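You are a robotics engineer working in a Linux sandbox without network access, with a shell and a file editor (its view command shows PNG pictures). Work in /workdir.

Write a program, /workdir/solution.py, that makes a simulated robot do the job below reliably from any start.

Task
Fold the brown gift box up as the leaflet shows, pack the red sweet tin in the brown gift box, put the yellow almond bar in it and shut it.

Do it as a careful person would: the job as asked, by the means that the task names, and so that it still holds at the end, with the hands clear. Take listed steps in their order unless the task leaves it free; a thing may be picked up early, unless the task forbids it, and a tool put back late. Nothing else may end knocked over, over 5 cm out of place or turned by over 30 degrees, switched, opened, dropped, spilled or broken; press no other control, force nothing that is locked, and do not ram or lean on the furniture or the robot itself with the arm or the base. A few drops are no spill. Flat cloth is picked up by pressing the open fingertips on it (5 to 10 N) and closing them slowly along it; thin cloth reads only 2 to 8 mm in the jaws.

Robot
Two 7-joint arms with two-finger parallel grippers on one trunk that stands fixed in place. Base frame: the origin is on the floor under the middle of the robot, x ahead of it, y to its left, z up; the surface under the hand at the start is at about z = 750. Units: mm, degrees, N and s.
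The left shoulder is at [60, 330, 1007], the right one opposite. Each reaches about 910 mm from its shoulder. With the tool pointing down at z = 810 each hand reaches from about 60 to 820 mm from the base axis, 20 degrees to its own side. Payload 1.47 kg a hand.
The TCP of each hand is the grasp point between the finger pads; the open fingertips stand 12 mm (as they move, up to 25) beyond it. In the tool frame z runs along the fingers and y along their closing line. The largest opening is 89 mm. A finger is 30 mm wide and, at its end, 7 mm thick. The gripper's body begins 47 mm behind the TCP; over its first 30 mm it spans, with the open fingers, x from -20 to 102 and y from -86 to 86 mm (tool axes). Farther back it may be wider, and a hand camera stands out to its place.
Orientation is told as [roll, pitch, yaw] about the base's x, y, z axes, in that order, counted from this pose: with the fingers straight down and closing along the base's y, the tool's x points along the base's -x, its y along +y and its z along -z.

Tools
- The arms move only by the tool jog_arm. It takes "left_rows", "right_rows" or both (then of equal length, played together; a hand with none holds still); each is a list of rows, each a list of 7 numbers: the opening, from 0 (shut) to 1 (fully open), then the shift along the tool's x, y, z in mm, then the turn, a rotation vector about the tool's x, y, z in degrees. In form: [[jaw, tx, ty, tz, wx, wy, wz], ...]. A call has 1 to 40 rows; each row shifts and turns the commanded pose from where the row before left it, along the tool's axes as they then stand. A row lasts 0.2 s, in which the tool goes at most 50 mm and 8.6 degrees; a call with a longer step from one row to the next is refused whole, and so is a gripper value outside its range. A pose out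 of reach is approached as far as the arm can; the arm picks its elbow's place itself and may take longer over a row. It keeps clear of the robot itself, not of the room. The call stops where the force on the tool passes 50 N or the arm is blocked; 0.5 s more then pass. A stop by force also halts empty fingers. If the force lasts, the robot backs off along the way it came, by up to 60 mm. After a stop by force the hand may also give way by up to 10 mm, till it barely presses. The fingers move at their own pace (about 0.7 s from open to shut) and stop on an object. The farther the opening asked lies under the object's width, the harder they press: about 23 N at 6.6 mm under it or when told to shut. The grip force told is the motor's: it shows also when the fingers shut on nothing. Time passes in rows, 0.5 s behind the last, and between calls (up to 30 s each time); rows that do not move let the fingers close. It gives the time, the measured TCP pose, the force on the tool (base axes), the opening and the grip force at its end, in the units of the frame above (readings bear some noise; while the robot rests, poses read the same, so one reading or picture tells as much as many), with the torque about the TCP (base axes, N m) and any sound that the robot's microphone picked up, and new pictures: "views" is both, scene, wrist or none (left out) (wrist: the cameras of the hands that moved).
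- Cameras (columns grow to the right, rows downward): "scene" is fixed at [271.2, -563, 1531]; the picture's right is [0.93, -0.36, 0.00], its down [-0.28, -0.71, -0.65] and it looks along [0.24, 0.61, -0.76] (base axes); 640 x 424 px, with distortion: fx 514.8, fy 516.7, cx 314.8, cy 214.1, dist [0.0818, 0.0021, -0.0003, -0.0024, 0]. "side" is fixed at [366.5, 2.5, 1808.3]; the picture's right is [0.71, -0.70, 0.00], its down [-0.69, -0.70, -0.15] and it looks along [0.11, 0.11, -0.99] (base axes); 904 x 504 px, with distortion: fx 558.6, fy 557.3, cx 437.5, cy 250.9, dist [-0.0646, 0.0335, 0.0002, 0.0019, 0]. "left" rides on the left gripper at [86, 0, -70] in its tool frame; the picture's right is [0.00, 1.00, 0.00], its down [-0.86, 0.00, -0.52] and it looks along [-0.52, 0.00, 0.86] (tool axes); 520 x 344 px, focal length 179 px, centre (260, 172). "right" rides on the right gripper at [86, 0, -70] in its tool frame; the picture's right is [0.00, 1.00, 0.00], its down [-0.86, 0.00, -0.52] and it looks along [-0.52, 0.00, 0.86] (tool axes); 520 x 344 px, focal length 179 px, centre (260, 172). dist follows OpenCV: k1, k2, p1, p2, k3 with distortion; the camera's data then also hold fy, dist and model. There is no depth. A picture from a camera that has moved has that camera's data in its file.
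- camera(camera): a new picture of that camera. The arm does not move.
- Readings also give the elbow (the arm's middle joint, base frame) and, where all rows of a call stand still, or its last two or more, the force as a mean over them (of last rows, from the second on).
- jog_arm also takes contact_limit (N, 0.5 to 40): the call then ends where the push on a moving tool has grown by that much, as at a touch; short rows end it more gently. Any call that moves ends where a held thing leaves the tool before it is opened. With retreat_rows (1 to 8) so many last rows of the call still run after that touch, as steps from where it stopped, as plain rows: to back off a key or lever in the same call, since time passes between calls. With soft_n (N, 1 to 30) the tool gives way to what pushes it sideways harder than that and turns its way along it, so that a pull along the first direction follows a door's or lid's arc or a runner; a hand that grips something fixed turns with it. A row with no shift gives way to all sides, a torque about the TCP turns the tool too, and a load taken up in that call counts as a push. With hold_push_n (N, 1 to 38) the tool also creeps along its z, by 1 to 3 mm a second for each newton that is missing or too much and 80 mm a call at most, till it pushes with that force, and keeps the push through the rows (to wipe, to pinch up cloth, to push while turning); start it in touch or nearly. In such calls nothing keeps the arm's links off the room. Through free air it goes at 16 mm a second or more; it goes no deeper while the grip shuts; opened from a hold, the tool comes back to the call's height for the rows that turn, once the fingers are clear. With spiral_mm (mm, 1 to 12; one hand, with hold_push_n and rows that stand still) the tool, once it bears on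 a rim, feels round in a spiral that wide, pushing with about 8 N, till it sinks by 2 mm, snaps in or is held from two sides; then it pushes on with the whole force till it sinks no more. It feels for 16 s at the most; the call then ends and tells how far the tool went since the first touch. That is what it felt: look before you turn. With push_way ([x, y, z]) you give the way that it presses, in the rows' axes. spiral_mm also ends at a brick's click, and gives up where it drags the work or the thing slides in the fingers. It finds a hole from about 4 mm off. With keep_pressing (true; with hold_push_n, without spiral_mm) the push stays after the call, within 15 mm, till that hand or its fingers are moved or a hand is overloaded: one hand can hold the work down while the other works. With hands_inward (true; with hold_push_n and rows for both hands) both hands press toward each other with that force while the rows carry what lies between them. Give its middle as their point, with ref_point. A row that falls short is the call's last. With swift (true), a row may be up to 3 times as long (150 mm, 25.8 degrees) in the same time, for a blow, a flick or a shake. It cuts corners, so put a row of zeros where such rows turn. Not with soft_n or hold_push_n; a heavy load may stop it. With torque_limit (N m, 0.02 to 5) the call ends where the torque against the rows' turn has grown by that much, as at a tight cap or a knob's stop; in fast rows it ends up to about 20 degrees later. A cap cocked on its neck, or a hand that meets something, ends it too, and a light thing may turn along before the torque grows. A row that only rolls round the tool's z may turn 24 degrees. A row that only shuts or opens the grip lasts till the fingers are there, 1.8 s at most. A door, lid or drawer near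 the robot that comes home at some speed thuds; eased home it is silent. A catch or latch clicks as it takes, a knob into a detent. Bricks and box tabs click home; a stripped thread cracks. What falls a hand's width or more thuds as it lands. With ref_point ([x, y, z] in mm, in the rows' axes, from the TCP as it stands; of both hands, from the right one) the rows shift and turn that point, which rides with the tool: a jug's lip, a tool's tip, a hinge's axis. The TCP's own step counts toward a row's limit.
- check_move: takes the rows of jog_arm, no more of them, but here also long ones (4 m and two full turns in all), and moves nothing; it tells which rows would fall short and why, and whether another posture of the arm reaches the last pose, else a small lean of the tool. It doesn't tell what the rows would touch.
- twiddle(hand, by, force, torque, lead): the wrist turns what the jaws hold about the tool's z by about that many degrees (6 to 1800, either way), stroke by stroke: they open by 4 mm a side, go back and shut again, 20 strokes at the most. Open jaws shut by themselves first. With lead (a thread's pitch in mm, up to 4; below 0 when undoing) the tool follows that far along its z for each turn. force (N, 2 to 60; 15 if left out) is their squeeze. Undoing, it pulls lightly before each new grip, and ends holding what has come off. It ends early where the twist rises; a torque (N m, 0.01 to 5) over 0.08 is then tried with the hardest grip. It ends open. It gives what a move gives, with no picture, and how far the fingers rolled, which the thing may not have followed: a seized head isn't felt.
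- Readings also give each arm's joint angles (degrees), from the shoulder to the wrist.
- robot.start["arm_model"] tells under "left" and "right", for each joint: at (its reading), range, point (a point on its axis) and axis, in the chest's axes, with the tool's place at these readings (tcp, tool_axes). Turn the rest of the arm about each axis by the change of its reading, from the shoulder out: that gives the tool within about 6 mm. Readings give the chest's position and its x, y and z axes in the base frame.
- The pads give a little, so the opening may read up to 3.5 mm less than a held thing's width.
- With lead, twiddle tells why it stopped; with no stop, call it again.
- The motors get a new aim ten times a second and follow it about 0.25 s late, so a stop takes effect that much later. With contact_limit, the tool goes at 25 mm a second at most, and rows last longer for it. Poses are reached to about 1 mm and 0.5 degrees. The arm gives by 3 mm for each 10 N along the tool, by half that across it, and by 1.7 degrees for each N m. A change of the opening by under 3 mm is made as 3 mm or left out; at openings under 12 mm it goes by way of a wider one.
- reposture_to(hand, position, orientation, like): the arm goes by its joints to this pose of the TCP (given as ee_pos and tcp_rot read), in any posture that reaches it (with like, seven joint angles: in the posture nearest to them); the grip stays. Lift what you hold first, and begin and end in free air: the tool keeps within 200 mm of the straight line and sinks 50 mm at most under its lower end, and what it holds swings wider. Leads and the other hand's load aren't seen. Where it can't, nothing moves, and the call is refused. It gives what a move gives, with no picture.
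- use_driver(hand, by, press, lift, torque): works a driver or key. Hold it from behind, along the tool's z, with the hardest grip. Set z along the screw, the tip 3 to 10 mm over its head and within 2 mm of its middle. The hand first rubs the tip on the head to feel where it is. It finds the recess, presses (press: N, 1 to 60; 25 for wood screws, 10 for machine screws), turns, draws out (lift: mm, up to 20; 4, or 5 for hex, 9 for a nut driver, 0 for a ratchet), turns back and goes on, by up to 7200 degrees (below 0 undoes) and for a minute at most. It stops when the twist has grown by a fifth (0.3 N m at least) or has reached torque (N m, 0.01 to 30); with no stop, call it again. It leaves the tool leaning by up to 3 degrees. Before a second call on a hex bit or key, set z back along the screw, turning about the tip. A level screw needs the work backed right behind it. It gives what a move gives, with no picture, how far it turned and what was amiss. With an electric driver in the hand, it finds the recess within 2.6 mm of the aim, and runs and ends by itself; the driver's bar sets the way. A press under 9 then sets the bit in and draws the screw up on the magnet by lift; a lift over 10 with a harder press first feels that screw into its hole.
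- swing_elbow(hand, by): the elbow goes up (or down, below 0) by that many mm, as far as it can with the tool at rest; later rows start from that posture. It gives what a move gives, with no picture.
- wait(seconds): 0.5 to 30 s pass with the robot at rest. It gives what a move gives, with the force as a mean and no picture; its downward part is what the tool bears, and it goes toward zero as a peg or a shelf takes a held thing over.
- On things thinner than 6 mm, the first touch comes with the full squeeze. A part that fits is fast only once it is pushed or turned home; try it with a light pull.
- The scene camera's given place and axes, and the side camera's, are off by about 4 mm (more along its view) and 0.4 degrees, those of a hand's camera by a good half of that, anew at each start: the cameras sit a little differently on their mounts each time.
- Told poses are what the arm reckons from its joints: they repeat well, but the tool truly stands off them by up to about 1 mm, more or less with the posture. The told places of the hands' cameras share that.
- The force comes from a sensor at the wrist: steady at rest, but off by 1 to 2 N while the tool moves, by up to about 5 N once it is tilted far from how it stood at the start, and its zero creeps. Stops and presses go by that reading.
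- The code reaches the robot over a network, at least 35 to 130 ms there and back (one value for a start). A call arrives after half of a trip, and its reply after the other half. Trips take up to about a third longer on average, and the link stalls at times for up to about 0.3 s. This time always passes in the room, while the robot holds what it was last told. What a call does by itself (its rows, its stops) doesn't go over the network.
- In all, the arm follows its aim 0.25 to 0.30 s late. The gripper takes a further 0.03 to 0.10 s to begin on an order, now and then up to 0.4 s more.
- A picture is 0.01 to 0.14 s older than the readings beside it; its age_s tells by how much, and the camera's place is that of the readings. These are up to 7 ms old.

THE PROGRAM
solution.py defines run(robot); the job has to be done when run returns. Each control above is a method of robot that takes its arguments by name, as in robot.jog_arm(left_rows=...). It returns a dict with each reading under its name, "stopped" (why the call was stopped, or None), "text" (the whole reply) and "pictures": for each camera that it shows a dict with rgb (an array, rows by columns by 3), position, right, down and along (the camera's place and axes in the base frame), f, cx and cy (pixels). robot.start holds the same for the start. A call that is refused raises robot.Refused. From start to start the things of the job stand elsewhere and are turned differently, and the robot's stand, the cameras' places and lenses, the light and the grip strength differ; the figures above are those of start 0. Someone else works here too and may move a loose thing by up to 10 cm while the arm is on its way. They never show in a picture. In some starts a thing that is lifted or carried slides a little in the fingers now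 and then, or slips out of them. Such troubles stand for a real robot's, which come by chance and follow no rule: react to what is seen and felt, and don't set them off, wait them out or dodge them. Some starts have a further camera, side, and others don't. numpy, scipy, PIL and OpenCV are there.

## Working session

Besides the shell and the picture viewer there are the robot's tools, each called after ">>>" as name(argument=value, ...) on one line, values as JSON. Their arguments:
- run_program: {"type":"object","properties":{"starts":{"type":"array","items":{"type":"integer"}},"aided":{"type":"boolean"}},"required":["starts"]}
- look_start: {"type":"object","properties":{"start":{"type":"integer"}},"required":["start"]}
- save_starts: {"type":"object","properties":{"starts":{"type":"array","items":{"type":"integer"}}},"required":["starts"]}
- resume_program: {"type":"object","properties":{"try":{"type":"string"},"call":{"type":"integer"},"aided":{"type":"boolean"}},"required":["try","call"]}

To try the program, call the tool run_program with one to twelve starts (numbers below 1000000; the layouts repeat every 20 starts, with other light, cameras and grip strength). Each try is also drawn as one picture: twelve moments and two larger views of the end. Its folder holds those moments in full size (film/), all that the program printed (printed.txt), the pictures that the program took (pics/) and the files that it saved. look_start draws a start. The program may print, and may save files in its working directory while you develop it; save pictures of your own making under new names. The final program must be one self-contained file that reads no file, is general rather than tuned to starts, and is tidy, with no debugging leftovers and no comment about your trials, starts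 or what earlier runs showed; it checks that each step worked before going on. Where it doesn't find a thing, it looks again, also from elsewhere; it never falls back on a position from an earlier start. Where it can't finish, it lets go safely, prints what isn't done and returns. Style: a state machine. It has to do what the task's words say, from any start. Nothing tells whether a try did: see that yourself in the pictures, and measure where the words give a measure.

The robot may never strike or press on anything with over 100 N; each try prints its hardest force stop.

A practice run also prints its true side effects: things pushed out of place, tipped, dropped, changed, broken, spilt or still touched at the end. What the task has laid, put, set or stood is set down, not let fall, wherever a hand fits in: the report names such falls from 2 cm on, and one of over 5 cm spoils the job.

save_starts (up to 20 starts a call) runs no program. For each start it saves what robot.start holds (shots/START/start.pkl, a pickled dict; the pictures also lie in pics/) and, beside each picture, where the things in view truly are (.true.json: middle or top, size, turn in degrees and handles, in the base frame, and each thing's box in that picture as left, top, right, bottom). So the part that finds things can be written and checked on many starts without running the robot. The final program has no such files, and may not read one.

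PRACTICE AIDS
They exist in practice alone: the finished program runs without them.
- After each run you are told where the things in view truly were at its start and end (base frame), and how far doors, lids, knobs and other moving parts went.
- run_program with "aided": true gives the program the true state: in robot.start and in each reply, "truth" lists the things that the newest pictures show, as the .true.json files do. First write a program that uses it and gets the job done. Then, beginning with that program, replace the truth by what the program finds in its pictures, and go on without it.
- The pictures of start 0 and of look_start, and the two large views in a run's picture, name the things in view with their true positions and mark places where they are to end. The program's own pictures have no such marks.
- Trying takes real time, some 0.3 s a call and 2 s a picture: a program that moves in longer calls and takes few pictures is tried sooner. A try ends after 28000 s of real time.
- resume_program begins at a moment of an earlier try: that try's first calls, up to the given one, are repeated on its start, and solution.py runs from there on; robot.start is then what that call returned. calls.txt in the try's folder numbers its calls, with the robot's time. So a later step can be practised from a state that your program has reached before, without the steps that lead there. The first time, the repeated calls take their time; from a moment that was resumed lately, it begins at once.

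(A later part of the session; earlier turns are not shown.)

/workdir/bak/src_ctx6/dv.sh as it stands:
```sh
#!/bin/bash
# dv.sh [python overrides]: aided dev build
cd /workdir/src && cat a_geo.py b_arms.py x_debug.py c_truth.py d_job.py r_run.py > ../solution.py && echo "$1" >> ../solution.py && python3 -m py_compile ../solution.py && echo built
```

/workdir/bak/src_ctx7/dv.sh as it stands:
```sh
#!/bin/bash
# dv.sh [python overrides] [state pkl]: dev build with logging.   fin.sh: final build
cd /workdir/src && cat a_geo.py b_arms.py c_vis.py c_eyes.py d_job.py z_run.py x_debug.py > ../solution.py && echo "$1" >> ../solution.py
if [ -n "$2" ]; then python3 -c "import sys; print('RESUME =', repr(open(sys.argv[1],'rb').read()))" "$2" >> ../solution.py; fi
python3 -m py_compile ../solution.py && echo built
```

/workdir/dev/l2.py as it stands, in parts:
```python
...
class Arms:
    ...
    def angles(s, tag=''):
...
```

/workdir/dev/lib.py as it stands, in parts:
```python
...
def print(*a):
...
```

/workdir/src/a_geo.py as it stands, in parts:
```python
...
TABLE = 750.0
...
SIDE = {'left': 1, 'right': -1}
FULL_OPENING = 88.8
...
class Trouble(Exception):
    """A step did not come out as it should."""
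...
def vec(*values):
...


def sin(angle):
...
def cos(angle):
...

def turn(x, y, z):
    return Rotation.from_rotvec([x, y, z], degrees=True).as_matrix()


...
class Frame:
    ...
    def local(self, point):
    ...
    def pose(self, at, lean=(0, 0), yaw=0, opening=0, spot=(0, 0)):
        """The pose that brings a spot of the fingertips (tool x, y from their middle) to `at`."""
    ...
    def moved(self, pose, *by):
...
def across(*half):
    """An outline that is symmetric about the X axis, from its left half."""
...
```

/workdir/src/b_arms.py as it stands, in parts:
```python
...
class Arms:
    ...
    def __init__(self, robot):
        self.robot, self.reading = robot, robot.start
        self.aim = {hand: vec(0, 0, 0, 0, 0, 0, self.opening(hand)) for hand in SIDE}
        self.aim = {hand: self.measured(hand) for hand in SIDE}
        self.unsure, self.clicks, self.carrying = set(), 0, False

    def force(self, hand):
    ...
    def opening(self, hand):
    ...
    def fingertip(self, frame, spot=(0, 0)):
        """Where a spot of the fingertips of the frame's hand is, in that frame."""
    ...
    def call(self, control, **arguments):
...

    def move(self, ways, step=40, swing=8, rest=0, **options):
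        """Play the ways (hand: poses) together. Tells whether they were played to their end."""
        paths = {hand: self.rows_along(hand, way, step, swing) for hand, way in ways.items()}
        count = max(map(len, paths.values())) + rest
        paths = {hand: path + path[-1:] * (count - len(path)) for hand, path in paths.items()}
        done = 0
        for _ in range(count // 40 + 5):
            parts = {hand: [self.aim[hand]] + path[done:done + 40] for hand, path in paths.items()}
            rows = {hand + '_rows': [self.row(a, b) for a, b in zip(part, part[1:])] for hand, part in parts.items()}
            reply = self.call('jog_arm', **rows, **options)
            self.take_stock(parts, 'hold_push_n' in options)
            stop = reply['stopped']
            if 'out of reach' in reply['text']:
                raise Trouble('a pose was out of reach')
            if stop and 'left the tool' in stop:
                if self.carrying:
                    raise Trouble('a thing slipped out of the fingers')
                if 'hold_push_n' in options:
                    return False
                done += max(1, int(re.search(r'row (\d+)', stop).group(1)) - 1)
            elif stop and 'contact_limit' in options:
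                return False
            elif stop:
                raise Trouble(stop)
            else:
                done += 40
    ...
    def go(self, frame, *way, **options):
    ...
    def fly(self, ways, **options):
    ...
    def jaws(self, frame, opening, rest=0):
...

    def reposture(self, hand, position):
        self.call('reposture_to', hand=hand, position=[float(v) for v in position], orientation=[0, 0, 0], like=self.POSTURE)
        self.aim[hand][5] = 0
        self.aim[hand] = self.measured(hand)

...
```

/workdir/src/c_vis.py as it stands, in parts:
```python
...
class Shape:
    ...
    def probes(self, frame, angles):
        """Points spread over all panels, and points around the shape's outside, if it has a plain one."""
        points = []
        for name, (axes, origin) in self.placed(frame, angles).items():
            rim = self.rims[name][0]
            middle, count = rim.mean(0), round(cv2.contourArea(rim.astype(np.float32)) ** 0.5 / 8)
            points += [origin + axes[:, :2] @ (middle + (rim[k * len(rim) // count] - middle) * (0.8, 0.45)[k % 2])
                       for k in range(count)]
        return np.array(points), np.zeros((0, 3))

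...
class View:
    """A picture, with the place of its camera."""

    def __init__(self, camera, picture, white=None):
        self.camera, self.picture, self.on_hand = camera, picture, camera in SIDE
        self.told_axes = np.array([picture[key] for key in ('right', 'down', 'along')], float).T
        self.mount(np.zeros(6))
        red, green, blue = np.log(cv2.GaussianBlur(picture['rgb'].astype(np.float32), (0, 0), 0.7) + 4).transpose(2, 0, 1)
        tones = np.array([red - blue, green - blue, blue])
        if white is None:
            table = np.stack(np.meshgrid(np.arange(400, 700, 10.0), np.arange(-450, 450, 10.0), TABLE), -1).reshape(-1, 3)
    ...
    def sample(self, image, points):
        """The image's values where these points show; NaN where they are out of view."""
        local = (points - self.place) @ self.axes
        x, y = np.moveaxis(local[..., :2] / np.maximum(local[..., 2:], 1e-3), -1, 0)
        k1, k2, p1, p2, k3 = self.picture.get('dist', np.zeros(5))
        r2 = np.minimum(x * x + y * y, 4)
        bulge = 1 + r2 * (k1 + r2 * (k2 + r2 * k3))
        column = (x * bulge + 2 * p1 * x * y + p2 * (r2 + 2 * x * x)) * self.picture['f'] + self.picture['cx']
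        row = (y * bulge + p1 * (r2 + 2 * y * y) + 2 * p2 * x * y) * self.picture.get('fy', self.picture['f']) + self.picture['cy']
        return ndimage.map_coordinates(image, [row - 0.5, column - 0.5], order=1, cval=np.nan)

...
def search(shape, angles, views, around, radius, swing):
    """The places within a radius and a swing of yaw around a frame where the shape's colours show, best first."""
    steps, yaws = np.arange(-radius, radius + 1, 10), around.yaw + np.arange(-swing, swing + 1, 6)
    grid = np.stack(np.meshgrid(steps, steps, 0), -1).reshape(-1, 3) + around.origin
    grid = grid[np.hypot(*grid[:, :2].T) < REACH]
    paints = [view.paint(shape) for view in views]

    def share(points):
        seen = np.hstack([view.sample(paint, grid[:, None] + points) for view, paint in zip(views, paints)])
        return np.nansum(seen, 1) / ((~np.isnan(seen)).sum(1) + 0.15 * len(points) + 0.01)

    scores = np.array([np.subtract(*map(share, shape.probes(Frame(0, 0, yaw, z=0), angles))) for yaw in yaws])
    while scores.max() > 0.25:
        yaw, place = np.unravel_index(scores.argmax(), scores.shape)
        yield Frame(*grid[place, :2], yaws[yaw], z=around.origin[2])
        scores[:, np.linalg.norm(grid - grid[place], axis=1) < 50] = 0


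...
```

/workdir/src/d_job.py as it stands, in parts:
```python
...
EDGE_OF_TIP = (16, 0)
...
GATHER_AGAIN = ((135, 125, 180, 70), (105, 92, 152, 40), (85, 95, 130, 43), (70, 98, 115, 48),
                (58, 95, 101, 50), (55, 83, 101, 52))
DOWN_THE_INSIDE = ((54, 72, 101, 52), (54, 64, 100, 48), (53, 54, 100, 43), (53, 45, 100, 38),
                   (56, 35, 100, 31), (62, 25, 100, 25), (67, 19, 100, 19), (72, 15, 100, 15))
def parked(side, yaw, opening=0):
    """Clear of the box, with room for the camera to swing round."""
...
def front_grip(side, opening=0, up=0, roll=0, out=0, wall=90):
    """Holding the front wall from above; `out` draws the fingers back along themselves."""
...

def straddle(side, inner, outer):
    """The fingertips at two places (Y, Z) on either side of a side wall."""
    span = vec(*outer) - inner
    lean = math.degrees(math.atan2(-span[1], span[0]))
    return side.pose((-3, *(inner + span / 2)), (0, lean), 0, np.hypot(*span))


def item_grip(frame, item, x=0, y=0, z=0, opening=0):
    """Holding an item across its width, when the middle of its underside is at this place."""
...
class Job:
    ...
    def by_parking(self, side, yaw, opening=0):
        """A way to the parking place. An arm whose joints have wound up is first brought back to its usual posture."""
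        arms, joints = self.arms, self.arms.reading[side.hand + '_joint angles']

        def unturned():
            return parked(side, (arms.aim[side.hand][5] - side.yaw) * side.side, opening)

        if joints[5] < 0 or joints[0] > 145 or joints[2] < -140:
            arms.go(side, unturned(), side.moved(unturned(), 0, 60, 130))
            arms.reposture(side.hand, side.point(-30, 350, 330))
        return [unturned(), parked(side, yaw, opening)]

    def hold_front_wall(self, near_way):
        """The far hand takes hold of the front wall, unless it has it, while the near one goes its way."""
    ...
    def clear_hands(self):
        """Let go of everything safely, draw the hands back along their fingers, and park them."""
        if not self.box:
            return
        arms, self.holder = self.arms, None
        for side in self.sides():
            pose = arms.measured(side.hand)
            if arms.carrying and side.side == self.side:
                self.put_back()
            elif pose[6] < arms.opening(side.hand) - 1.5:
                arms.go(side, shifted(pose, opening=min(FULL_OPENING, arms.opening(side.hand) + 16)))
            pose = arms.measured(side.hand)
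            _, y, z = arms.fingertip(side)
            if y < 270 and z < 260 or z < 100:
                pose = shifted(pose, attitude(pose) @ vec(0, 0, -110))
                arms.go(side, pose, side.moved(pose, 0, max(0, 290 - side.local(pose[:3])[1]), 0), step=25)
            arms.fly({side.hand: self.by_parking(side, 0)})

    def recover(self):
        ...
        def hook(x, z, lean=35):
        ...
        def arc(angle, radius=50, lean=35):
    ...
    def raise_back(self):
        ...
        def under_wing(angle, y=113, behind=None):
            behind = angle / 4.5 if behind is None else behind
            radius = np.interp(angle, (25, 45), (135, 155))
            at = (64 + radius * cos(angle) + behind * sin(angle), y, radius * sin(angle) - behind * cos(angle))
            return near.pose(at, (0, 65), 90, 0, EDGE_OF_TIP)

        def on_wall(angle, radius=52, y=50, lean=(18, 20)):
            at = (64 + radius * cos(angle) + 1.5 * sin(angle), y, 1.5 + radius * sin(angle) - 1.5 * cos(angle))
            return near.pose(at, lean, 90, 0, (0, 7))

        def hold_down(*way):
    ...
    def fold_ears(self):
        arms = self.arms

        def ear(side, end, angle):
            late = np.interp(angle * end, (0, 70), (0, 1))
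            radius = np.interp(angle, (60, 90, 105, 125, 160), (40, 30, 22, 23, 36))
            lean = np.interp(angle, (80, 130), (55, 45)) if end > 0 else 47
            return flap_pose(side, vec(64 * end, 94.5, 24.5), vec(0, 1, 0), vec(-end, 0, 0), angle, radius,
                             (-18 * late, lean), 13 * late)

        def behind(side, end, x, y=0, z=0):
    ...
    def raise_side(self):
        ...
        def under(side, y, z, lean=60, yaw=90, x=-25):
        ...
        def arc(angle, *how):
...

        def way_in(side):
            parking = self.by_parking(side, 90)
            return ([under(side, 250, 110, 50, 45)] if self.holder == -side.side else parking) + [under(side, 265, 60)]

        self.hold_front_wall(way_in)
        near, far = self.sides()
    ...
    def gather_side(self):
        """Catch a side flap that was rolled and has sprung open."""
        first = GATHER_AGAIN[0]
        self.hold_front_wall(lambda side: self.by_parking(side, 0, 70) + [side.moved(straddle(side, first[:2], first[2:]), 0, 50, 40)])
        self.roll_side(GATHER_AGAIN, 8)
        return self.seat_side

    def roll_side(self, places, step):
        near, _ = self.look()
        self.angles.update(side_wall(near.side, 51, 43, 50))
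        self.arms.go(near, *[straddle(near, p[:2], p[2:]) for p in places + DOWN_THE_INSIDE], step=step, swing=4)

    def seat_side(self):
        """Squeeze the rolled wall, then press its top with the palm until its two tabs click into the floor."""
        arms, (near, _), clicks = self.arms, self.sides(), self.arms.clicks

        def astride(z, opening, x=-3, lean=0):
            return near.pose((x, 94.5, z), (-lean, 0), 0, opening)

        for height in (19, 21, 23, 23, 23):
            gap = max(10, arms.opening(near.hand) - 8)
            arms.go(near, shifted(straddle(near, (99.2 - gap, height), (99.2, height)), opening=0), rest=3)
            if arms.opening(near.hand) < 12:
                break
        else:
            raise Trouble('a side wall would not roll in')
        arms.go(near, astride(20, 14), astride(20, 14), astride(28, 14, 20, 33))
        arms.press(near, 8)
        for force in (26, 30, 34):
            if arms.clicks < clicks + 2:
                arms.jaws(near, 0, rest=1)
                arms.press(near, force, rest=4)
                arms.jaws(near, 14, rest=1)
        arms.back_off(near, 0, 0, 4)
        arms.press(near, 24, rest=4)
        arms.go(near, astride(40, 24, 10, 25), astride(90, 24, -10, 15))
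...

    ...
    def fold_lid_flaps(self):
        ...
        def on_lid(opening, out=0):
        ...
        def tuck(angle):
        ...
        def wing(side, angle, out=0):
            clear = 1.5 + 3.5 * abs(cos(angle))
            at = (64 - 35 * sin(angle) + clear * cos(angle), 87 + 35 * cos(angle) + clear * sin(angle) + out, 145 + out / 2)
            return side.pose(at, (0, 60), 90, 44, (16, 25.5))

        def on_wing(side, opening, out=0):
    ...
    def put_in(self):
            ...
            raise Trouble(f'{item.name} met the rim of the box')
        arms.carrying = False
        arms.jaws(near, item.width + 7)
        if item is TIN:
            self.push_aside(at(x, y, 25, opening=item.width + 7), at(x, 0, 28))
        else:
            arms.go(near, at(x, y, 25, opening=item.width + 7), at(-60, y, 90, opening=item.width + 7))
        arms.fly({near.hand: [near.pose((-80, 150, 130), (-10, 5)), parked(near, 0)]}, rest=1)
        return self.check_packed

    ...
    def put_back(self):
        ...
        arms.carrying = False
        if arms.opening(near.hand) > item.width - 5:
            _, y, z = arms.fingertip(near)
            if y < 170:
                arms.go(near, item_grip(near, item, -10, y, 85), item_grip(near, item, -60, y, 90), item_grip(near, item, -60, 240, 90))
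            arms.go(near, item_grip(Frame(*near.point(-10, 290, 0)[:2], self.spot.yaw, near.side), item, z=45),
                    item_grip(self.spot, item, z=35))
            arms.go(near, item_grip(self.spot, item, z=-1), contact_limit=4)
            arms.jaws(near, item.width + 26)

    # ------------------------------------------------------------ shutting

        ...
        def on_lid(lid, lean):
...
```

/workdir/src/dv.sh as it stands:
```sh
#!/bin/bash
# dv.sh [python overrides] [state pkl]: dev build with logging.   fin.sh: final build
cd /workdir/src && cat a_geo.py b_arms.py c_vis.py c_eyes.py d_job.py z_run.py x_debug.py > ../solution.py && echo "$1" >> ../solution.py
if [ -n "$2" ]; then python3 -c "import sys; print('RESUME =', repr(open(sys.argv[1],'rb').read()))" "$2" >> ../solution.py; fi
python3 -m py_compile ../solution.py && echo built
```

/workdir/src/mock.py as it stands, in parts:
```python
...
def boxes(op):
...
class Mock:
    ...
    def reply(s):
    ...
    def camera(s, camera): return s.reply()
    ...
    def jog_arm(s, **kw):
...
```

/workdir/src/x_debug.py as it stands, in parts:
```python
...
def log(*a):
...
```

```bash
cd /workdir && cat dev/jl.py; python3 dev/jl.py 041 | cut -c1-260; sed -n 1,112p src/mock.py
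```

```text
import sys,re,glob,numpy as np
R=np.array([[-175,175],[-116,118],[-175,175],[-3,181],[-175,175],[-95,178],[-175,175]])
for d in sorted(glob.glob(f'/workdir/runs/{sys.argv[1]}_start*')):
    out=[]
    for h in (0,1):
        rows=[]
        for l in open(d+'/joints.txt'):
            b=re.findall(r'\[([^\]]*)\]',l); rows.append((int(l.split()[0]),np.array(b[2*h].split(),float)))
        J=np.array([r[1] for r in rows]); n=np.array([r[0] for r in rows])
        m=np.minimum(J-R[:,0],R[:,1]-J)
        near=[f'j{k+1}={J[m[:,k].argmin(),k]:.0f}@{n[m[:,k].argmin()]}' for k in range(7) if m[:,k].min()<12]
        neg=n[J[:,5]<0]
        out.append('LR'[h]+' '+' '.join(near)+' flip:'+','.join(map(str,neg[np.r_[True,np.diff(neg)>8]] if len(neg) else []))+f'({len(neg)})')
    print(d[-8:],' | '.join(out))
start120 L j7=-176@7 flip:(0) | R j7=-175@91 flip:106(1)
start121 L j1=166@212 j7=-176@11 flip:88(1) | R j1=167@235 j7=-175@96 flip:27,111(2)
start122 L j1=171@223 j7=-175@96 flip:27,111(2) | R j1=175@249 j3=-171@250 j7=-176@6 flip:88(1)
start128 L j7=-176@73 flip:(0) | R j1=171@132 j7=-176@96 flip:111(1)
start129 L j1=167@223 j7=-176@12 flip:88,100(2) | R j1=165@246 j7=-175@108 flip:27,123(2)
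start131 L  flip:(0) | R j7=-175@91 flip:106(1)
start133 L j4=171@68 j7=-173@68 flip:84(1) | R j7=-165@106 flip:107(1)
start134 L j1=167@208 j7=-176@1 flip:83(1) | R j7=-176@91 flip:106(1)
start135 L  flip:22(1) | R j7=-176@1 flip:82(1)
start137 L j1=167@205 j7=-176@6 flip:82(1) | R j7=-176@1 flip:22,105(2)
start138 L j1=167@212 j7=-176@6 flip:88(1) | R j7=-176@96 flip:27,111(2)
start139 L j1=176@212 j3=-173@214 j7=-176@6 flip:83(1) | R j7=-171@8 flip:106(1)
"""offline clearance + reach check of solution.py: python3 mock.py layout [limit] [regex]"""
import sys, os, json, re, inspect, numpy as np, cv2
os.chdir('/tmp'); sys.path.insert(0, '/workdir')
import solution as S
from scipy.spatial.transform import Rotation
from types import SimpleNamespace as NS
exec(open('/workdir/src/m_fold.py').read(), vars(S)); S.SAVE = False
S.EDGES = [300,350,350,400,350,300,300,350,400,350,350,300,300,300,350,400,400,400,350,300]
M = [None]
def job_now(): return next(f.frame.f_locals['self'] for f in inspect.stack(0) if type(f.frame.f_locals.get('self')).__name__ == 'Job')
def find_box(self, around, radius, swing, outcomes):
    b = M[0].T['brown gift box']; job = job_now()
    return NS(frame=S.Frame(*job.box.origin[:2], job.box.yaw) if job.box else S.Frame(*b['centre'][:2], b['yaw'] + 90), angles=dict(outcomes[0]))
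def find_item(self, item, around, radius, swing=90):
    name = 'red sweet tin' if item is S.TIN else 'yellow almond bar'; t = M[0].T[name]; job = job_now()
    if radius == 30: M[0].packed = name; return around
    if getattr(M[0], 'packed', None) == name: return job.box.at(5, 44 if item is S.TIN else -23, 0)
    return around if radius == 20 else S.Frame(*t['centre'][:2], t['yaw'])
S.Eyes.__init__ = lambda self, robot: None; S.Eyes.look = lambda self, *c: None; S.Eyes.find_box = find_box; S.Eyes.find_item = find_item
S.Eyes.table_edge = lambda self, p: S.Frame(S.EDGES[M[0].n], p[1], 0)
def boxes(op):
    t = S.finger_reach(op); o = op / 2; B = []
    for s in (1, -1):
        for d in range(0, 60, 6):
            y1 = o + 7 + .55 * (d + 3); y0 = o if d < 45 else min(o, 12)
            B.append(('fing', (-16, min(s * y0, s * y1), t - d - 6), (16, max(s * y0, s * y1), t - d)))
    w = max(52, o + 42)
    B += [('link', (-20, -w, -62), (20, w, t - 58)), ('body', (-30, -50, -100), (30, 50, -47)), ('body', (-37, -50, -152), (37, 50, -100)), ('bbox', (-56, -19, -120), (-30, 19, -82)), ('cam', (76, -13, -98), (108, 13, -66)),
          ('strut', (37, -7, -128), (60, 7, -105)), ('strut', (58, -7, -112), (80, 7, -88)), ('wrist', (-38, -38, -280), (38, 38, -152)), ('wrist', (-50, -50, -370), (50, 50, -280))]
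    return [b[0] for b in B], np.array([b[1] for b in B], float), np.array([b[2] for b in B], float)
def corners(lo, hi):
    g = np.array([[a, b, c] for a in (0, .5, 1) for b in (0, .5, 1) for c in (0, .5, 1)])
    return (lo[:, None] + g[None] * (hi - lo)[:, None]).reshape(-1, 3)
def sdf(P, lo, hi):
    q = np.abs(P[:, None] - (lo + hi)[None] / 2) - (hi - lo)[None] / 2
    return np.linalg.norm(np.maximum(q, 0), axis=2) + np.minimum(q.max(2), 0)
def samples(poly):
    pts = []
    for a, b in zip(poly, np.roll(poly, -1, 0)):
        n = int(np.linalg.norm(b - a) / 5) + 1; pts.append(a + (b - a) * np.arange(n)[:, None] / n)
    e = np.vstack(pts); c = poly.mean(0)
    return np.vstack([e] + [c + (e[::2] - c) * k for k in (.85, .65, .45, .25)])
class Mock:
    class Refused(Exception): pass
    def __init__(s, n, limit):
        s.T = {t['name']: t for t in json.load(open(f'/workdir/shots/{n}/pics/000_scene.true.json'))['things']}
        for c in ('left', 'right', 'side'):
            f = f'/workdir/shots/{n}/pics/000_{c}.true.json'
            if os.path.exists(f): s.T.update({t['name']: t for t in json.load(open(f))['things']})
        s.n = n; s.limit = limit; s.t = 0; s.cache = None; s.out = []
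        s.p = {h: np.array([400., 220 * v, 1080]) for h, v in S.SIDE.items()}; s.R = {h: np.diag([-1., 1, -1]) for h in S.SIDE}; s.op = {h: 88.8 for h in S.SIDE}
        s.start = s.reply()
    def reply(s):
        r = {'stopped': None, 'text': '', 'clock': round(s.t, 1), 'truth': [t for k, t in s.T.items() if 'now' not in t], 'pictures': {c: {} for c in ('left', 'right', 'scene', 'side')}}
        for h in S.SIDE:
            r.update({h + '_ee_pos': s.p[h], h + '_tcp_rot': Rotation.from_matrix(s.R[h] @ np.diag([-1., 1, -1])).as_euler('xyz', degrees=True), h + '_force': [0, 0, 0], h + '_gripper_width': max(s.op[h], getattr(s, 'held', 2.9)), h + '_joint angles': [0] * 5 + [50, -100]})
        return r
    def camera(s, camera): return s.reply()
    def wait(s, seconds): s.t += seconds; return s.reply()
    def world(s):
        job = s.job; key = (str(job.angles), tuple(job.box.origin))
        if s.cache is None or s.cache[0] != key:
            P, N = [], []
            for k, poly in S.fold_blank(job.angles).items():
                q = samples(poly) @ job.box.toward(1).axes.T + job.box.origin; P.append(q); N += [k if isinstance(k, str) else k[0] + '+-'[k[1] < 0]] * len(q)
            for name, (l, w, hgt) in (('red sweet tin', (92, 56, 20)), ('yellow almond bar', (110, 44, 18))):
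                t = s.T[name]; F = S.Frame(*t['centre'][:2], t['yaw'])
                q = samples(np.array([F.point(a * l / 2, b * w / 2, hgt - 1.5) for a, b in ((1, 1), (1, -1), (-1, -1), (-1, 1))])); P.append(q); N += [name[-3:]] * len(q)
            s.cache = key, np.vstack(P), np.array(N)
        return s.cache[1:]
    def jog_arm(s, **kw):
        st = [f for f in inspect.stack(0) if f.filename.endswith('solution.py') and not f.function.startswith('w_')]
        fr = [f for f in st if type(f.frame.f_locals.get('self')).__name__ == 'Job']; s.job = fr[0].frame.f_locals['self']
        s.held = s.job.to_pack[0].width if fr[0].function in ('pick_up', 'put_in') else 2.9
        where = f'{fr[-1].function}:{fr[0].lineno}' + ('F' if kw.get('swift') else '')
        if fr[0].function == 'bear_down': s.p[fr[0].frame.f_locals['side'].hand][2] -= 2
        rows = {h: kw[h + '_rows'] for h in S.SIDE if h + '_rows' in kw}; worst = {}
        def see(key, d, i):
            if d < worst.get(key, (1e9,))[0]: worst[key] = (d, i)
        n = len(next(iter(rows.values()))); s.t += .2 * n + .6
        P, N = s.world()
        for i in range(n):
            for h in rows:
                r = np.array(rows[h][i]); assert np.linalg.norm(r[1:4]) <= (150 if kw.get('swift') else 50) and np.linalg.norm(r[4:]) <= (25.8 if kw.get('swift') else 8.6), (where, r)
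            steps = {h: (s.R[h] @ np.array(rows[h][i][1:4]), Rotation.from_rotvec(np.array(rows[h][i][4:]) / 2, degrees=True).as_matrix()) for h in rows}
            for half in (0, 1):
                for h in rows: s.p[h] = s.p[h] + steps[h][0] / 2; s.R[h] = s.R[h] @ steps[h][1]; s.op[h] = rows[h][i][0] * 88.8
                G = {h: boxes(s.op[h]) for h in S.SIDE}
                for h in rows:
                    names, lo, hi = G[h]; R, p = s.R[h], s.p[h]
                    W = p - 326 * R[:, 2] - np.array([60, 330 * S.SIDE[h], 1007]); ax = W @ R[:, 2]; rad = np.sqrt(W @ W - ax * ax)
                    see((h[0], 'reach', ''), 640 - np.hypot(ax, rad - 76), i)
                    C = corners(lo, hi) @ R.T + p; on = C[:, 0] > S.EDGES[s.n]
                    if on.any(): k = np.argmin(np.where(on, C[:, 2], 1e9)); see((h[0], names[k // 27], 'table'), C[k, 2] - 750, i)
                    if FAST: continue
                    Q = (P - p) @ R; m = (np.abs(Q[:, :2]).max(1) < 125) & (Q[:, 2] < 40)
                    if m.any():
                        D = sdf(Q[m], lo, hi) - 1.5; d = D.min(1)
                        for nm in set(N[m][d < s.limit]):
                            k = np.argmin(np.where(N[m] == nm, d, 1e9)); see((h[0], names[D[k].argmin()], nm), d[k], i)
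                    o = 'left' if h == 'right' else 'right'; D = sdf((C - s.p[o]) @ s.R[o], *G[o][1:]); k = np.unravel_index(D.argmin(), D.shape)
                    see((h[0], names[k[0] // 27], 'other ' + G[o][0][k[1]]), D.min() - 15, i)
        bad = [f'{k[0]}.{k[1]}~{k[2]}:{d:.0f}@{i + 1}' for k, (d, i) in sorted(worst.items(), key=lambda e: e[1]) if d < s.limit and (not FAST or k[1] == 'reach')]
        if bad: s.out.append(f'{where} ({n}) ' + ' '.join(bad))
        if fr[0].function in ('seat_side', 'jaws') and 'hold_push_n' in kw: s.job.arms.clicks += 1
        return s.reply()
FAST = sys.argv[1] == 'all'
for n in range(20) if FAST else [int(sys.argv[1])]:
    m = Mock(n, float(sys.argv[2]) if len(sys.argv) > 2 else 6); M[0] = m; S.TRUTH.clear(); S.run(m)
    for l in dict.fromkeys(m.out):
        if len(sys.argv) < 4 or re.search(sys.argv[3], l): print(n, l)
print('time', round(m.t), [l for l in open('/tmp/log.txt') if 'TROUBLE' in l])
```

```bash
cd /workdir && python3 - <<'EOF'
def edit(p, *pairs):
    s=open(p).read()
    for a,b in pairs:
        assert s.count(a)==1,(a,s.count(a)); s=s.replace(a,b)
    open(p,'w').write(s)
edit('src/b_arms.py',
("        self.unsure, self.clicks, self.carrying = set(), 0, False\n",
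 "        self.unsure, self.cramped, self.clicks, self.carrying = set(), set(), 0, False\n"),
('''    def move(self, ways, step=40, swing=8, rest=0, **options):
        """Play the ways (hand: poses) together. Tells whether they were played to their end."""
''','''    def move(self, ways, step=40, swing=8, rest=0, roughly=False, **options):
        """Play the ways (hand: poses) together. Tells whether they were played to their end.
        A way that is gone `roughly` may fall short of its poses."""
'''),
('''            if 'out of reach' in reply['text']:
                raise Trouble('a pose was out of reach')
''','''            if 'out of reach' in reply['text']:
                self.cramped |= {hand for hand in ways if f'{hand} hand out of reach' in reply['text']}
                if not roughly or stop:
                    raise Trouble('a pose was out of reach')
                return False
'''),
('''    def reposture(self, hand, position):
        self.call('reposture_to', hand=hand, position=[float(v) for v in position], orientation=[0, 0, 0], like=self.POSTURE)
''','''    def wound_up(self, hand):
        """Whether the arm's joints have drifted toward their ends."""
        joints = self.reading[hand + '_joint angles']
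        return hand in self.cramped or joints[5] < 0 or joints[0] > 145 or joints[2] < -140

    def reposture(self, hand, position):
        self.call('reposture_to', hand=hand, position=[float(v) for v in position], orientation=[0, 0, 0],
                  like=self.POSTURE)
        self.cramped.discard(hand)
'''))
edit('src/d_job.py',
('''        arms, joints = self.arms, self.arms.reading[side.hand + '_joint angles']
''','''        arms = self.arms
'''),
('''        if joints[5] < 0 or joints[0] > 145 or joints[2] < -140:
            arms.go(side, unturned(), side.moved(unturned(), 0, 60, 130))
''','''        if arms.wound_up(side.hand):
            arms.go(side, unturned(), side.moved(unturned(), 0, 60, 130), roughly=True)
'''),
('''side.local(pose[:3])[1]), 0), step=25)
''','''side.local(pose[:3])[1]), 0),
                        step=25, roughly=True)
'''),
('''        arms.fly({near.hand: [near.pose((-80, 150, 130), (-10, 5)), parked(near, 0)]}, rest=1)
''','''        arms.fly({near.hand: [near.pose((-80, 150, 130), (-10, 5)), parked(near, 0)]}, roughly=True)
        arms.fly({near.hand: self.by_parking(near, 0)})
'''),
('''        arms.carrying = False
        if arms.opening(near.hand) > item.width - 5:
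''','''        if arms.opening(near.hand) > item.width - 5:
'''),
('''                arms.go(near, item_grip(near, item, -10, y, 85), item_grip(near, item, -60, y, 90), item_grip(near, item, -60, 240, 90))
''','''                arms.go(near, *[item_grip(near, item, *place) for place in ((-10, y, 85), (-60, y, 90), (-60, 240, 90))],
                        roughly=True)
            if arms.wound_up(near.hand):
                arms.go(near, *self.by_parking(near, 0))
'''),
('''            arms.jaws(near, item.width + 26)

''','''        arms.carrying = False
        arms.jaws(near, item.width + 26)

'''))
EOF
grep -n "out of reach" runs/041_start139/calls.txt | head -3 | cut -c1-600; sed -n '/def put_back/,/^    # ---/p' src/d_job.py
```

```text
    def put_back(self):
        """Set the carried item down where it was taken from, unless it has left the fingers."""
        arms, item, (near, _) = self.arms, self.to_pack[0], self.sides()
        if arms.opening(near.hand) > item.width - 5:
            _, y, z = arms.fingertip(near)
            if y < 170:
                arms.go(near, *[item_grip(near, item, *place) for place in ((-10, y, 85), (-60, y, 90), (-60, 240, 90))],
                        roughly=True)
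            if arms.wound_up(near.hand):
                arms.go(near, *self.by_parking(near, 0))
            arms.go(near, item_grip(Frame(*near.point(-10, 290, 0)[:2], self.spot.yaw, near.side), item, z=45),
                    item_grip(self.spot, item, z=35))
            arms.go(near, item_grip(self.spot, item, z=-1), contact_limit=4)
        arms.carrying = False
        arms.jaws(near, item.width + 26)

    # ------------------------------------------------------------ shutting
```

```bash
cd /workdir/src && awk 'length>120{print FILENAME":"FNR": "$0}' a_geo.py b_arms.py c_vis.py c_eyes.py d_job.py z_run.py; python3 -m pyflakes --version 2>/dev/null; which black flake8 ruff pylint
```

```text
c_vis.py:65:         top = across((-x, y - corner), (corner - x, y), (x - corner, y), (x, y - corner)) if corner else across((-x, y), (x, y))
c_vis.py:87:         red, green, blue = np.log(cv2.GaussianBlur(picture['rgb'].astype(np.float32), (0, 0), 0.7) + 4).transpose(2, 0, 1)
c_vis.py:90:             table = np.stack(np.meshgrid(np.arange(400, 700, 10.0), np.arange(-450, 450, 10.0), TABLE), -1).reshape(-1, 3)
c_vis.py:111:         row = (y * bulge + p1 * (r2 + 2 * y * y) + 2 * p2 * x * y) * self.picture.get('fy', self.picture['f']) + self.picture['cy']
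d_job.py:128:         arms.fly({near.hand: near_way(near), far.hand: self.by_parking(far, 270, 70) + [front_grip(far, 70, out=130)]}, rest=1)
d_job.py:130:         arms.fly({far.hand: [front_grip(far, 70, out=100), front_grip(far, 70)], near.hand: near_way(near)[-1:]}, rest=1)
d_job.py:209:         arms.move({hand: [np.r_[behind(goal, hand, 60, 0)[:2], arms.aim[hand][2:]]] for hand in SIDE}, step=14, hold_push_n=3)
d_job.py:232:             return hook(-64 - radius * cos(angle) - 1.5 * sin(angle), 1.5 + radius * sin(angle) - 1.5 * cos(angle), lean)
d_job.py:235:                   far.hand: [far.pose((40, 150, 110), (5, 0), 90, 71), far.moved(hold, 0, 0, 60), far.moved(hold, 0, 0, 20)]},
d_job.py:242:         arms.go(near, hook(-112, -25), hook(-112, 10), *map(arc, (30, 50, 70, 90, 105, 120)), arc(135, 52, 30), arc(146, 52, 20))
d_job.py:278:         arms.fly({near.hand: [near.pose((-60, 230, 150), (0, 10), 150), near.pose((150, 220, 120), (0, 40), 90), under_wing(25, 190, 0)],
d_job.py:294:         hold_down(far.pose((-10, 190, 80), (0, 20), 20, FULL_OPENING), far.pose((0, 200, 3), (0, 45), 90, FULL_OPENING, (-16, 0)))
d_job.py:382:             return under(near, 97.7 + 112 * cos(angle) + 1.5 * sin(angle), 1.5 + 112 * sin(angle) - 1.5 * cos(angle), *how)
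d_job.py:408:         self.hold_front_wall(lambda side: self.by_parking(side, 0, 70) + [side.moved(straddle(side, first[:2], first[2:]), 0, 50, 40)])
d_job.py:465:             at = (64 - 35 * sin(angle) + clear * cos(angle), 87 + 35 * cos(angle) + clear * sin(angle) + out, 145 + out / 2)
d_job.py:478:                   far.hand: self.by_parking(far, 0) + [far.moved(tuck(-30), 0, 200, 70), far.moved(tuck(-30), 0, 0, 50)]})
d_job.py:492:         arms.fly({side.hand: [on_wing(side, 44, 100), parked(side, 90, 44), parked(side, 0, 44)] for side in (near, far)}, rest=1)
d_job.py:589:                 arms.go(near, *[item_grip(near, item, *place) for place in ((-10, y, 85), (-60, y, 90), (-60, 240, 90))],
d_job.py:628:                   near.hand: [near.pose((-30, 180, 265), (-10, 0), 60, 50), near.moved(start, -5, 0, 35), near.moved(start, 0, 0, 15)]},
d_job.py:633:         arms.go(near, *[corner(*angles) for angles in closing if angles[0] > lid], on_lid(70, -20), on_lid(72, 0), step=20)which: no black in (/usr/local/sbin:/usr/local/bin:/usr/sbin:/usr/bin:/sbin:/bin)
which: no flake8 in (/usr/local/sbin:/usr/local/bin:/usr/sbin:/usr/bin:/sbin:/bin)
which: no ruff in (/usr/local/sbin:/usr/local/bin:/usr/sbin:/usr/bin:/sbin:/bin)
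which: no pylint in (/usr/local/sbin:/usr/local/bin:/usr/sbin:/usr/bin:/sbin:/bin)
```

```bash
cd /workdir/src && python3 - <<'EOF'
s=open('mock.py').read()
if 'HASH' not in s:
    s=s.replace("    def jog_arm(s, **kw):\n","    def jog_arm(s, **kw):\n        HASH.append(repr({k: (np.round(v, 4) + 0.0).tolist() for k, v in kw.items()}))\n")
    s=s.replace("M = [None]\n","M = [None]; HASH = []\n")
    s+="import hashlib; print(len(HASH), hashlib.md5(''.join(HASH).encode()).hexdigest())\n"
    s=s.replace("def boxes(op):","Mock_reposture = None\ndef boxes(op):")
    open('mock.py','w').write(s)
EOF
./dv.sh && python3 mock.py all -50 | tail -2 && python3 - <<'EOF'
def edit(p, *pairs):
    s=open(p).read()
    for a,b in pairs:
        assert s.count(a)==1,(a,s.count(a)); s=s.replace(a,b)
    open(p,'w').write(s)
edit('c_vis.py',
('''        top = across((-x, y - corner), (corner - x, y), (x - corner, y), (x, y - corner)) if corner else across((-x, y), (x, y))
        panels = {'top': (None, (0, 0), (1, 0), top)}
''','''        half = [(-x, y - corner), (corner - x, y), (x - corner, y), (x, y - corner)] if corner else [(-x, y), (x, y)]
        panels = {'top': (None, (0, 0), (1, 0), across(*half))}
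'''),
('''        red, green, blue = np.log(cv2.GaussianBlur(picture['rgb'].astype(np.float32), (0, 0), 0.7) + 4).transpose(2, 0, 1)
''','''        smooth = cv2.GaussianBlur(picture['rgb'].astype(np.float32), (0, 0), 0.7)
        red, green, blue = np.log(smooth + 4).transpose(2, 0, 1)
'''),
('''            table = np.stack(np.meshgrid(np.arange(400, 700, 10.0), np.arange(-450, 450, 10.0), TABLE), -1).reshape(-1, 3)
''','''            table = grid_of(np.arange(400, 700, 10.0), np.arange(-450, 450, 10.0), TABLE)
'''),
('''    grid = np.stack(np.meshgrid(steps, steps, 0), -1).reshape(-1, 3) + around.origin
''','''    grid = grid_of(steps, steps, 0) + around.origin
'''),
('''        column = (x * bulge + 2 * p1 * x * y + p2 * (r2 + 2 * x * x)) * self.picture['f'] + self.picture['cx']
        row = (y * bulge + p1 * (r2 + 2 * y * y) + 2 * p2 * x * y) * self.picture.get('fy', self.picture['f']) + self.picture['cy']
''','''        fx, fy = self.picture['f'], self.picture.get('fy', self.picture['f'])
        column = (x * bulge + 2 * p1 * x * y + p2 * (r2 + 2 * x * x)) * fx + self.picture['cx']
        row = (y * bulge + p1 * (r2 + 2 * y * y) + 2 * p2 * x * y) * fy + self.picture['cy']
'''),
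('''        """Points spread over all panels, and points around the shape's outside, if it has a plain one."""
''','''        """Points that should show the shape's colour, and points that should not."""
'''),
('''    """A picture, with the place of its camera."""
''','''    """A picture, with the place of its camera. Its colours are taken relative to the table's white."""
'''))
edit('a_geo.py',
('''def turn(x, y, z):
''','''def grid_of(xs, ys, z):
    return np.stack(np.meshgrid(xs, ys, z), -1).reshape(-1, 3)


def polar(angle, radius, behind=1.5):
    """A point at this radius along a panel that is raised by this angle, a little behind it: (outward, upward)."""
    return radius * cos(angle) + behind * sin(angle), radius * sin(angle) - behind * cos(angle)


def turn(x, y, z):
'''))
edit('d_job.py',
('''        arms.fly({near.hand: near_way(near), far.hand: self.by_parking(far, 270, 70) + [front_grip(far, 70, out=130)]}, rest=1)
''','''        arms.fly({near.hand: near_way(near),
                  far.hand: self.by_parking(far, 270, 70) + [front_grip(far, 70, out=130)]}, rest=1)
'''),
('''        arms.fly({far.hand: [front_grip(far, 70, out=100), front_grip(far, 70)], near.hand: near_way(near)[-1:]}, rest=1)
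''','''        arms.fly({far.hand: [front_grip(far, 70, out=100), front_grip(far, 70)],
                  near.hand: near_way(near)[-1:]}, rest=1)
'''),
('''arms.aim[hand][2:]]] for hand in SIDE}, step=14, hold_push_n=3)
''','''arms.aim[hand][2:]]] for hand in SIDE},
                  step=14, hold_push_n=3)
'''),
('''            return hook(-64 - radius * cos(angle) - 1.5 * sin(angle), 1.5 + radius * sin(angle) - 1.5 * cos(angle), lean)
''','''            out, up = polar(angle, radius)
            return hook(-64 - out, 1.5 + up, lean)
'''),
('''                  far.hand: [far.pose((40, 150, 110), (5, 0), 90, 71), far.moved(hold, 0, 0, 60), far.moved(hold, 0, 0, 20)]},
                 rest=1)
''','''                  far.hand: [far.pose((40, 150, 110), (5, 0), 90, 71), far.moved(hold, 0, 0, 60),
                             far.moved(hold, 0, 0, 20)]}, rest=1)
'''),
('''*map(arc, (30, 50, 70, 90, 105, 120)), arc(135, 52, 30), arc(146, 52, 20))
''','''*map(arc, (30, 50, 70, 90, 105, 120)),
                arc(135, 52, 30), arc(146, 52, 20))
'''),
('''            behind = angle / 4.5 if behind is None else behind
            radius = np.interp(angle, (25, 45), (135, 155))
            at = (64 + radius * cos(angle) + behind * sin(angle), y, radius * sin(angle) - behind * cos(angle))
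            return near.pose(at, (0, 65), 90, 0, EDGE_OF_TIP)
''','''            out, up = polar(angle, np.interp(angle, (25, 45), (135, 155)), angle / 4.5 if behind is None else behind)
            return near.pose((64 + out, y, up), (0, 65), 90, 0, EDGE_OF_TIP)
'''),
('''            at = (64 + radius * cos(angle) + 1.5 * sin(angle), y, 1.5 + radius * sin(angle) - 1.5 * cos(angle))
            return near.pose(at, lean, 90, 0, (0, 7))
''','''            out, up = polar(angle, radius)
            return near.pose((64 + out, y, 1.5 + up), lean, 90, 0, (0, 7))
'''),
('''near.pose((150, 220, 120), (0, 40), 90), under_wing(25, 190, 0)],
''','''near.pose((150, 220, 120), (0, 40), 90),
                              under_wing(25, 190, 0)],
'''),
('''20, FULL_OPENING), far.pose((0, 200, 3), (0, 45), 90, FULL_OPENING, (-16, 0)))
''','''20, FULL_OPENING),
                  far.pose((0, 200, 3), (0, 45), 90, FULL_OPENING, (-16, 0)))
'''),
('''            return under(near, 97.7 + 112 * cos(angle) + 1.5 * sin(angle), 1.5 + 112 * sin(angle) - 1.5 * cos(angle), *how)
''','''            out, up = polar(angle, 112)
            return under(near, 97.7 + out, 1.5 + up, *how)
'''),
('''        first = GATHER_AGAIN[0]
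        self.hold_front_wall(lambda side: self.by_parking(side, 0, 70) + [side.moved(straddle(side, first[:2], first[2:]), 0, 50, 40)])
''','''        def way_in(side):
            return self.by_parking(side, 0, 70) + [side.moved(straddle(side, *GATHER_AGAIN[0]), 0, 50, 40)]

        self.hold_front_wall(way_in)
'''),
('''def straddle(side, inner, outer):
    """The fingertips at two places (Y, Z) on either side of a side wall."""
    span = vec(*outer) - inner
''','''def straddle(side, inner_y, inner_z, outer_y, outer_z):
    """The fingertips at two places on either side of a side wall."""
    inner, span = vec(inner_y, inner_z), vec(outer_y - inner_y, outer_z - inner_z)
'''),
("[straddle(near, p[:2], p[2:]) for p in places + DOWN_THE_INSIDE]","[straddle(near, *place) for place in places + DOWN_THE_INSIDE]"),
("straddle(near, (99.2 - gap, height), (99.2, height))","straddle(near, 99.2 - gap, height, 99.2, height)"),
('''            clear = 1.5 + 3.5 * abs(cos(angle))
            at = (64 - 35 * sin(angle) + clear * cos(angle), 87 + 35 * cos(angle) + clear * sin(angle) + out, 145 + out / 2)
            return side.pose(at, (0, 60), 90, 44, (16, 25.5))
''','''            sideways, forward = polar(angle, 35, 1.5 + 3.5 * abs(cos(angle)))
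            return side.pose((64 - forward, 87 + sideways + out, 145 + out / 2), (0, 60), 90, 44, (16, 25.5))
'''),
('''+ [far.moved(tuck(-30), 0, 200, 70), far.moved(tuck(-30), 0, 0, 50)]})
''','''+ [far.moved(tuck(-30), 0, 200, 70),
                                                       far.moved(tuck(-30), 0, 0, 50)]})
'''),
('''parked(side, 0, 44)] for side in (near, far)}, rest=1)
''','''parked(side, 0, 44)]
                  for side in (near, far)}, rest=1)
'''),
('''                arms.go(near, *[item_grip(near, item, *place) for place in ((-10, y, 85), (-60, y, 90), (-60, 240, 90))],
                        roughly=True)
''','''                way_out = (-10, y, 85), (-60, y, 90), (-60, 240, 90)
                arms.go(near, *[item_grip(near, item, *place) for place in way_out], roughly=True)
'''),
("            _, y, z = arms.fingertip(near)\n            if y < 170:","            y = arms.fingertip(near)[1]\n            if y < 170:"),
('''near.moved(start, -5, 0, 35), near.moved(start, 0, 0, 15)]},
                 rest=1)
''','''near.moved(start, -5, 0, 35),
                              near.moved(start, 0, 0, 15)]}, rest=1)
'''),
('''if angles[0] > lid], on_lid(70, -20), on_lid(72, 0), step=20)
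''','''if angles[0] > lid],
                on_lid(70, -20), on_lid(72, 0), step=20)
'''))
EOF
./dv.sh && python3 mock.py all -50 | tail -2; awk 'length>120{print FILENAME":"FNR": "$0}' a_geo.py b_arms.py c_vis.py c_eyes.py d_job.py z_run.py; cd .. && python3 src/itest.py 'runs/041_start139/item*.pkl'
```

```text
built
built
start139/item194.pkl the tin h=185 z=750 [-0.7 0.1 0.1]52/52 [-0.7 0.1 0.1]52/52
start139/item196.pkl the tin h=111 z=750 [-0.7 0.1 0.1]52/52 [-0.7 0.1 0.1]52/52
start139/item205.pkl the tin h=76 z=824 [-2. 0.2 -2.1]15/39 [-2.2 2.5 2.5]17/38Traceback (most recent call last):
  File "/workdir/src/mock.py", line 111, in <module>
    m = Mock(n, float(sys.argv[2]) if len(sys.argv) > 2 else 6); M[0] = m; S.TRUTH.clear(); S.run(m)
                                                                                            ~~~~~^^^
  File "/workdir/solution.py", line 1347, in run
    try: _run(SPY[0])
         ~~~~^^^^^^^^
  File "/workdir/solution.py", line 1253, in run
    state, troubled = state(), False
                      ~~~~~^^
  File "/workdir/solution.py", line 1325, in w_state
    try: return inner(self)
                ~~~~~^^^^^^
  File "/workdir/solution.py", line 776, in pull_to_edge
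    arms.fly({hand: [behind(self.box, hand, 60, 110)] for hand in SIDE}, rest=1)
    ~~~~~~~~^^^^^^^^^^^^^^^^^^^^^^^^^^^^^^^^^^^^^^^^^^^^^^^^^^^^^^^^^^^^^^^^^^^^
  File "/workdir/solution.py", line 254, in fly
    return self.move(ways, step=80, swing=18, swift=True, **options)
           ~~~~~~~~~^^^^^^^^^^^^^^^^^^^^^^^^^^^^^^^^^^^^^^^^^^^^^^^^
  File "/workdir/solution.py", line 202, in move
    reply = self.call('jog_arm', **rows, **options)
  File "/workdir/solution.py", line 176, in call
    self.reading = getattr(self.robot, control)(**arguments)
                   ~~~~~~~~~~~~~~~~~~~~~~~~~~~~^^^^^^^^^^^^^
  File "/workdir/solution.py", line 1293, in f
    rep = getattr(s.r, name)(**kw); s.n += 1; change = s.note(rep); text = rep.get('text', '')
  File "/workdir/src/mock.py", line 73, in jog_arm
    HASH.append(repr({k: (np.round(v, 4) + 0.0).tolist() for k, v in kw.items()}))
                          ~~~~~~~~^^^^^^
    return _wrapfunc(a, 'round', decimals=decimals, out=out)
    return _wrapit(obj, method, *args, **kwds)
    result = getattr(arr, method)(*args, **kwds)
numpy._core._exceptions._UFuncOutputCastingError: Cannot cast ufunc 'multiply' output from dtype('float64') to dtype('bool') with casting rule 'same_kind'
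Traceback (most recent call last):
  File "/workdir/src/mock.py", line 111, in <module>
    m = Mock(n, float(sys.argv[2]) if len(sys.argv) > 2 else 6); M[0] = m; S.TRUTH.clear(); S.run(m)
                                                                                            ~~~~~^^^
  File "/workdir/solution.py", line 1368, in run
    try: _run(SPY[0])
         ~~~~^^^^^^^^
  File "/workdir/solution.py", line 1274, in run
    state, troubled = state(), False
                      ~~~~~^^
  File "/workdir/solution.py", line 1346, in w_state
    try: return inner(self)
                ~~~~~^^^^^^
  File "/workdir/solution.py", line 789, in pull_to_edge
    arms.fly({hand: [behind(self.box, hand, 60, 110)] for hand in SIDE}, rest=1)
    ~~~~~~~~^^^^^^^^^^^^^^^^^^^^^^^^^^^^^^^^^^^^^^^^^^^^^^^^^^^^^^^^^^^^^^^^^^^^
  File "/workdir/solution.py", line 263, in fly
    return self.move(ways, step=80, swing=18, swift=True, **options)
           ~~~~~~~~~^^^^^^^^^^^^^^^^^^^^^^^^^^^^^^^^^^^^^^^^^^^^^^^^
  File "/workdir/solution.py", line 211, in move
    reply = self.call('jog_arm', **rows, **options)
  File "/workdir/solution.py", line 185, in call
    self.reading = getattr(self.robot, control)(**arguments)
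                   ~~~~~~~~~~~~~~~~~~~~~~~~~~~~^^^^^^^^^^^^^
  File "/workdir/solution.py", line 1314, in f
    rep = getattr(s.r, name)(**kw); s.n += 1; change = s.note(rep); text = rep.get('text', '')
  File "/workdir/src/mock.py", line 73, in jog_arm
    HASH.append(repr({k: (np.round(v, 4) + 0.0).tolist() for k, v in kw.items()}))
                          ~~~~~~~~^^^^^^
numpy._core._exceptions._UFuncOutputCastingError: Cannot cast ufunc 'multiply' output from dtype('float64') to dtype('bool') with casting rule 'same_kind'
```

```bash
cd /workdir/src && sed -i 's/(np.round(v, 4) + 0.0).tolist()/(np.round(np.array(v, float), 3) + 0.0).tolist()/' mock.py && echo "open('/tmp/rows.txt', 'w').write('\n'.join(HASH) + '\n')" >> mock.py && cp ../runs/041_start121/solution.py ../solution.py && python3 mock.py all -50 2>&1 | tail -2 && cp /tmp/rows.txt /tmp/rows_old.txt && ./dv.sh && python3 mock.py all -50 2>&1 | tail -2 && diff /tmp/rows_old.txt /tmp/rows.txt | grep '^[<>]' | cut -c1-60 | sort | uniq -c | sort -rn | head -8; diff /tmp/rows_old.txt /tmp/rows.txt | grep -c '^<';  diff /tmp/rows_old.txt /tmp/rows.txt | grep -c '^>'
```

```text
time 273 []
2975 59e9850a70a5300f29d75c5bd6af2314
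built
time 274 []
3015 4125f3ce54608a1c27c6da12ab3054bc
     20 > {'right_rows': [[0.0, 0.0, 0.0, 0.0, 0.0, 0.0, 0.0], [0.0,
     20 > {'right_rows': [[0.0, -0.101, -64.552, -16.121, -2.474, 2.
     20 > {'left_rows': [[0.0, 1.184, 77.052, -18.624, 2.474, 2.498,
     20 > {'left_rows': [[0.0, 0.0, 0.0, 0.0, 0.0, 0.0, 0.0], [0.0, 
     20 < {'right_rows': [[0.0, -0.101, -64.552, -16.121, -2.474, 2.
     20 < {'left_rows': [[0.0, 1.184, 77.052, -18.624, 2.474, 2.498,
40
80
```

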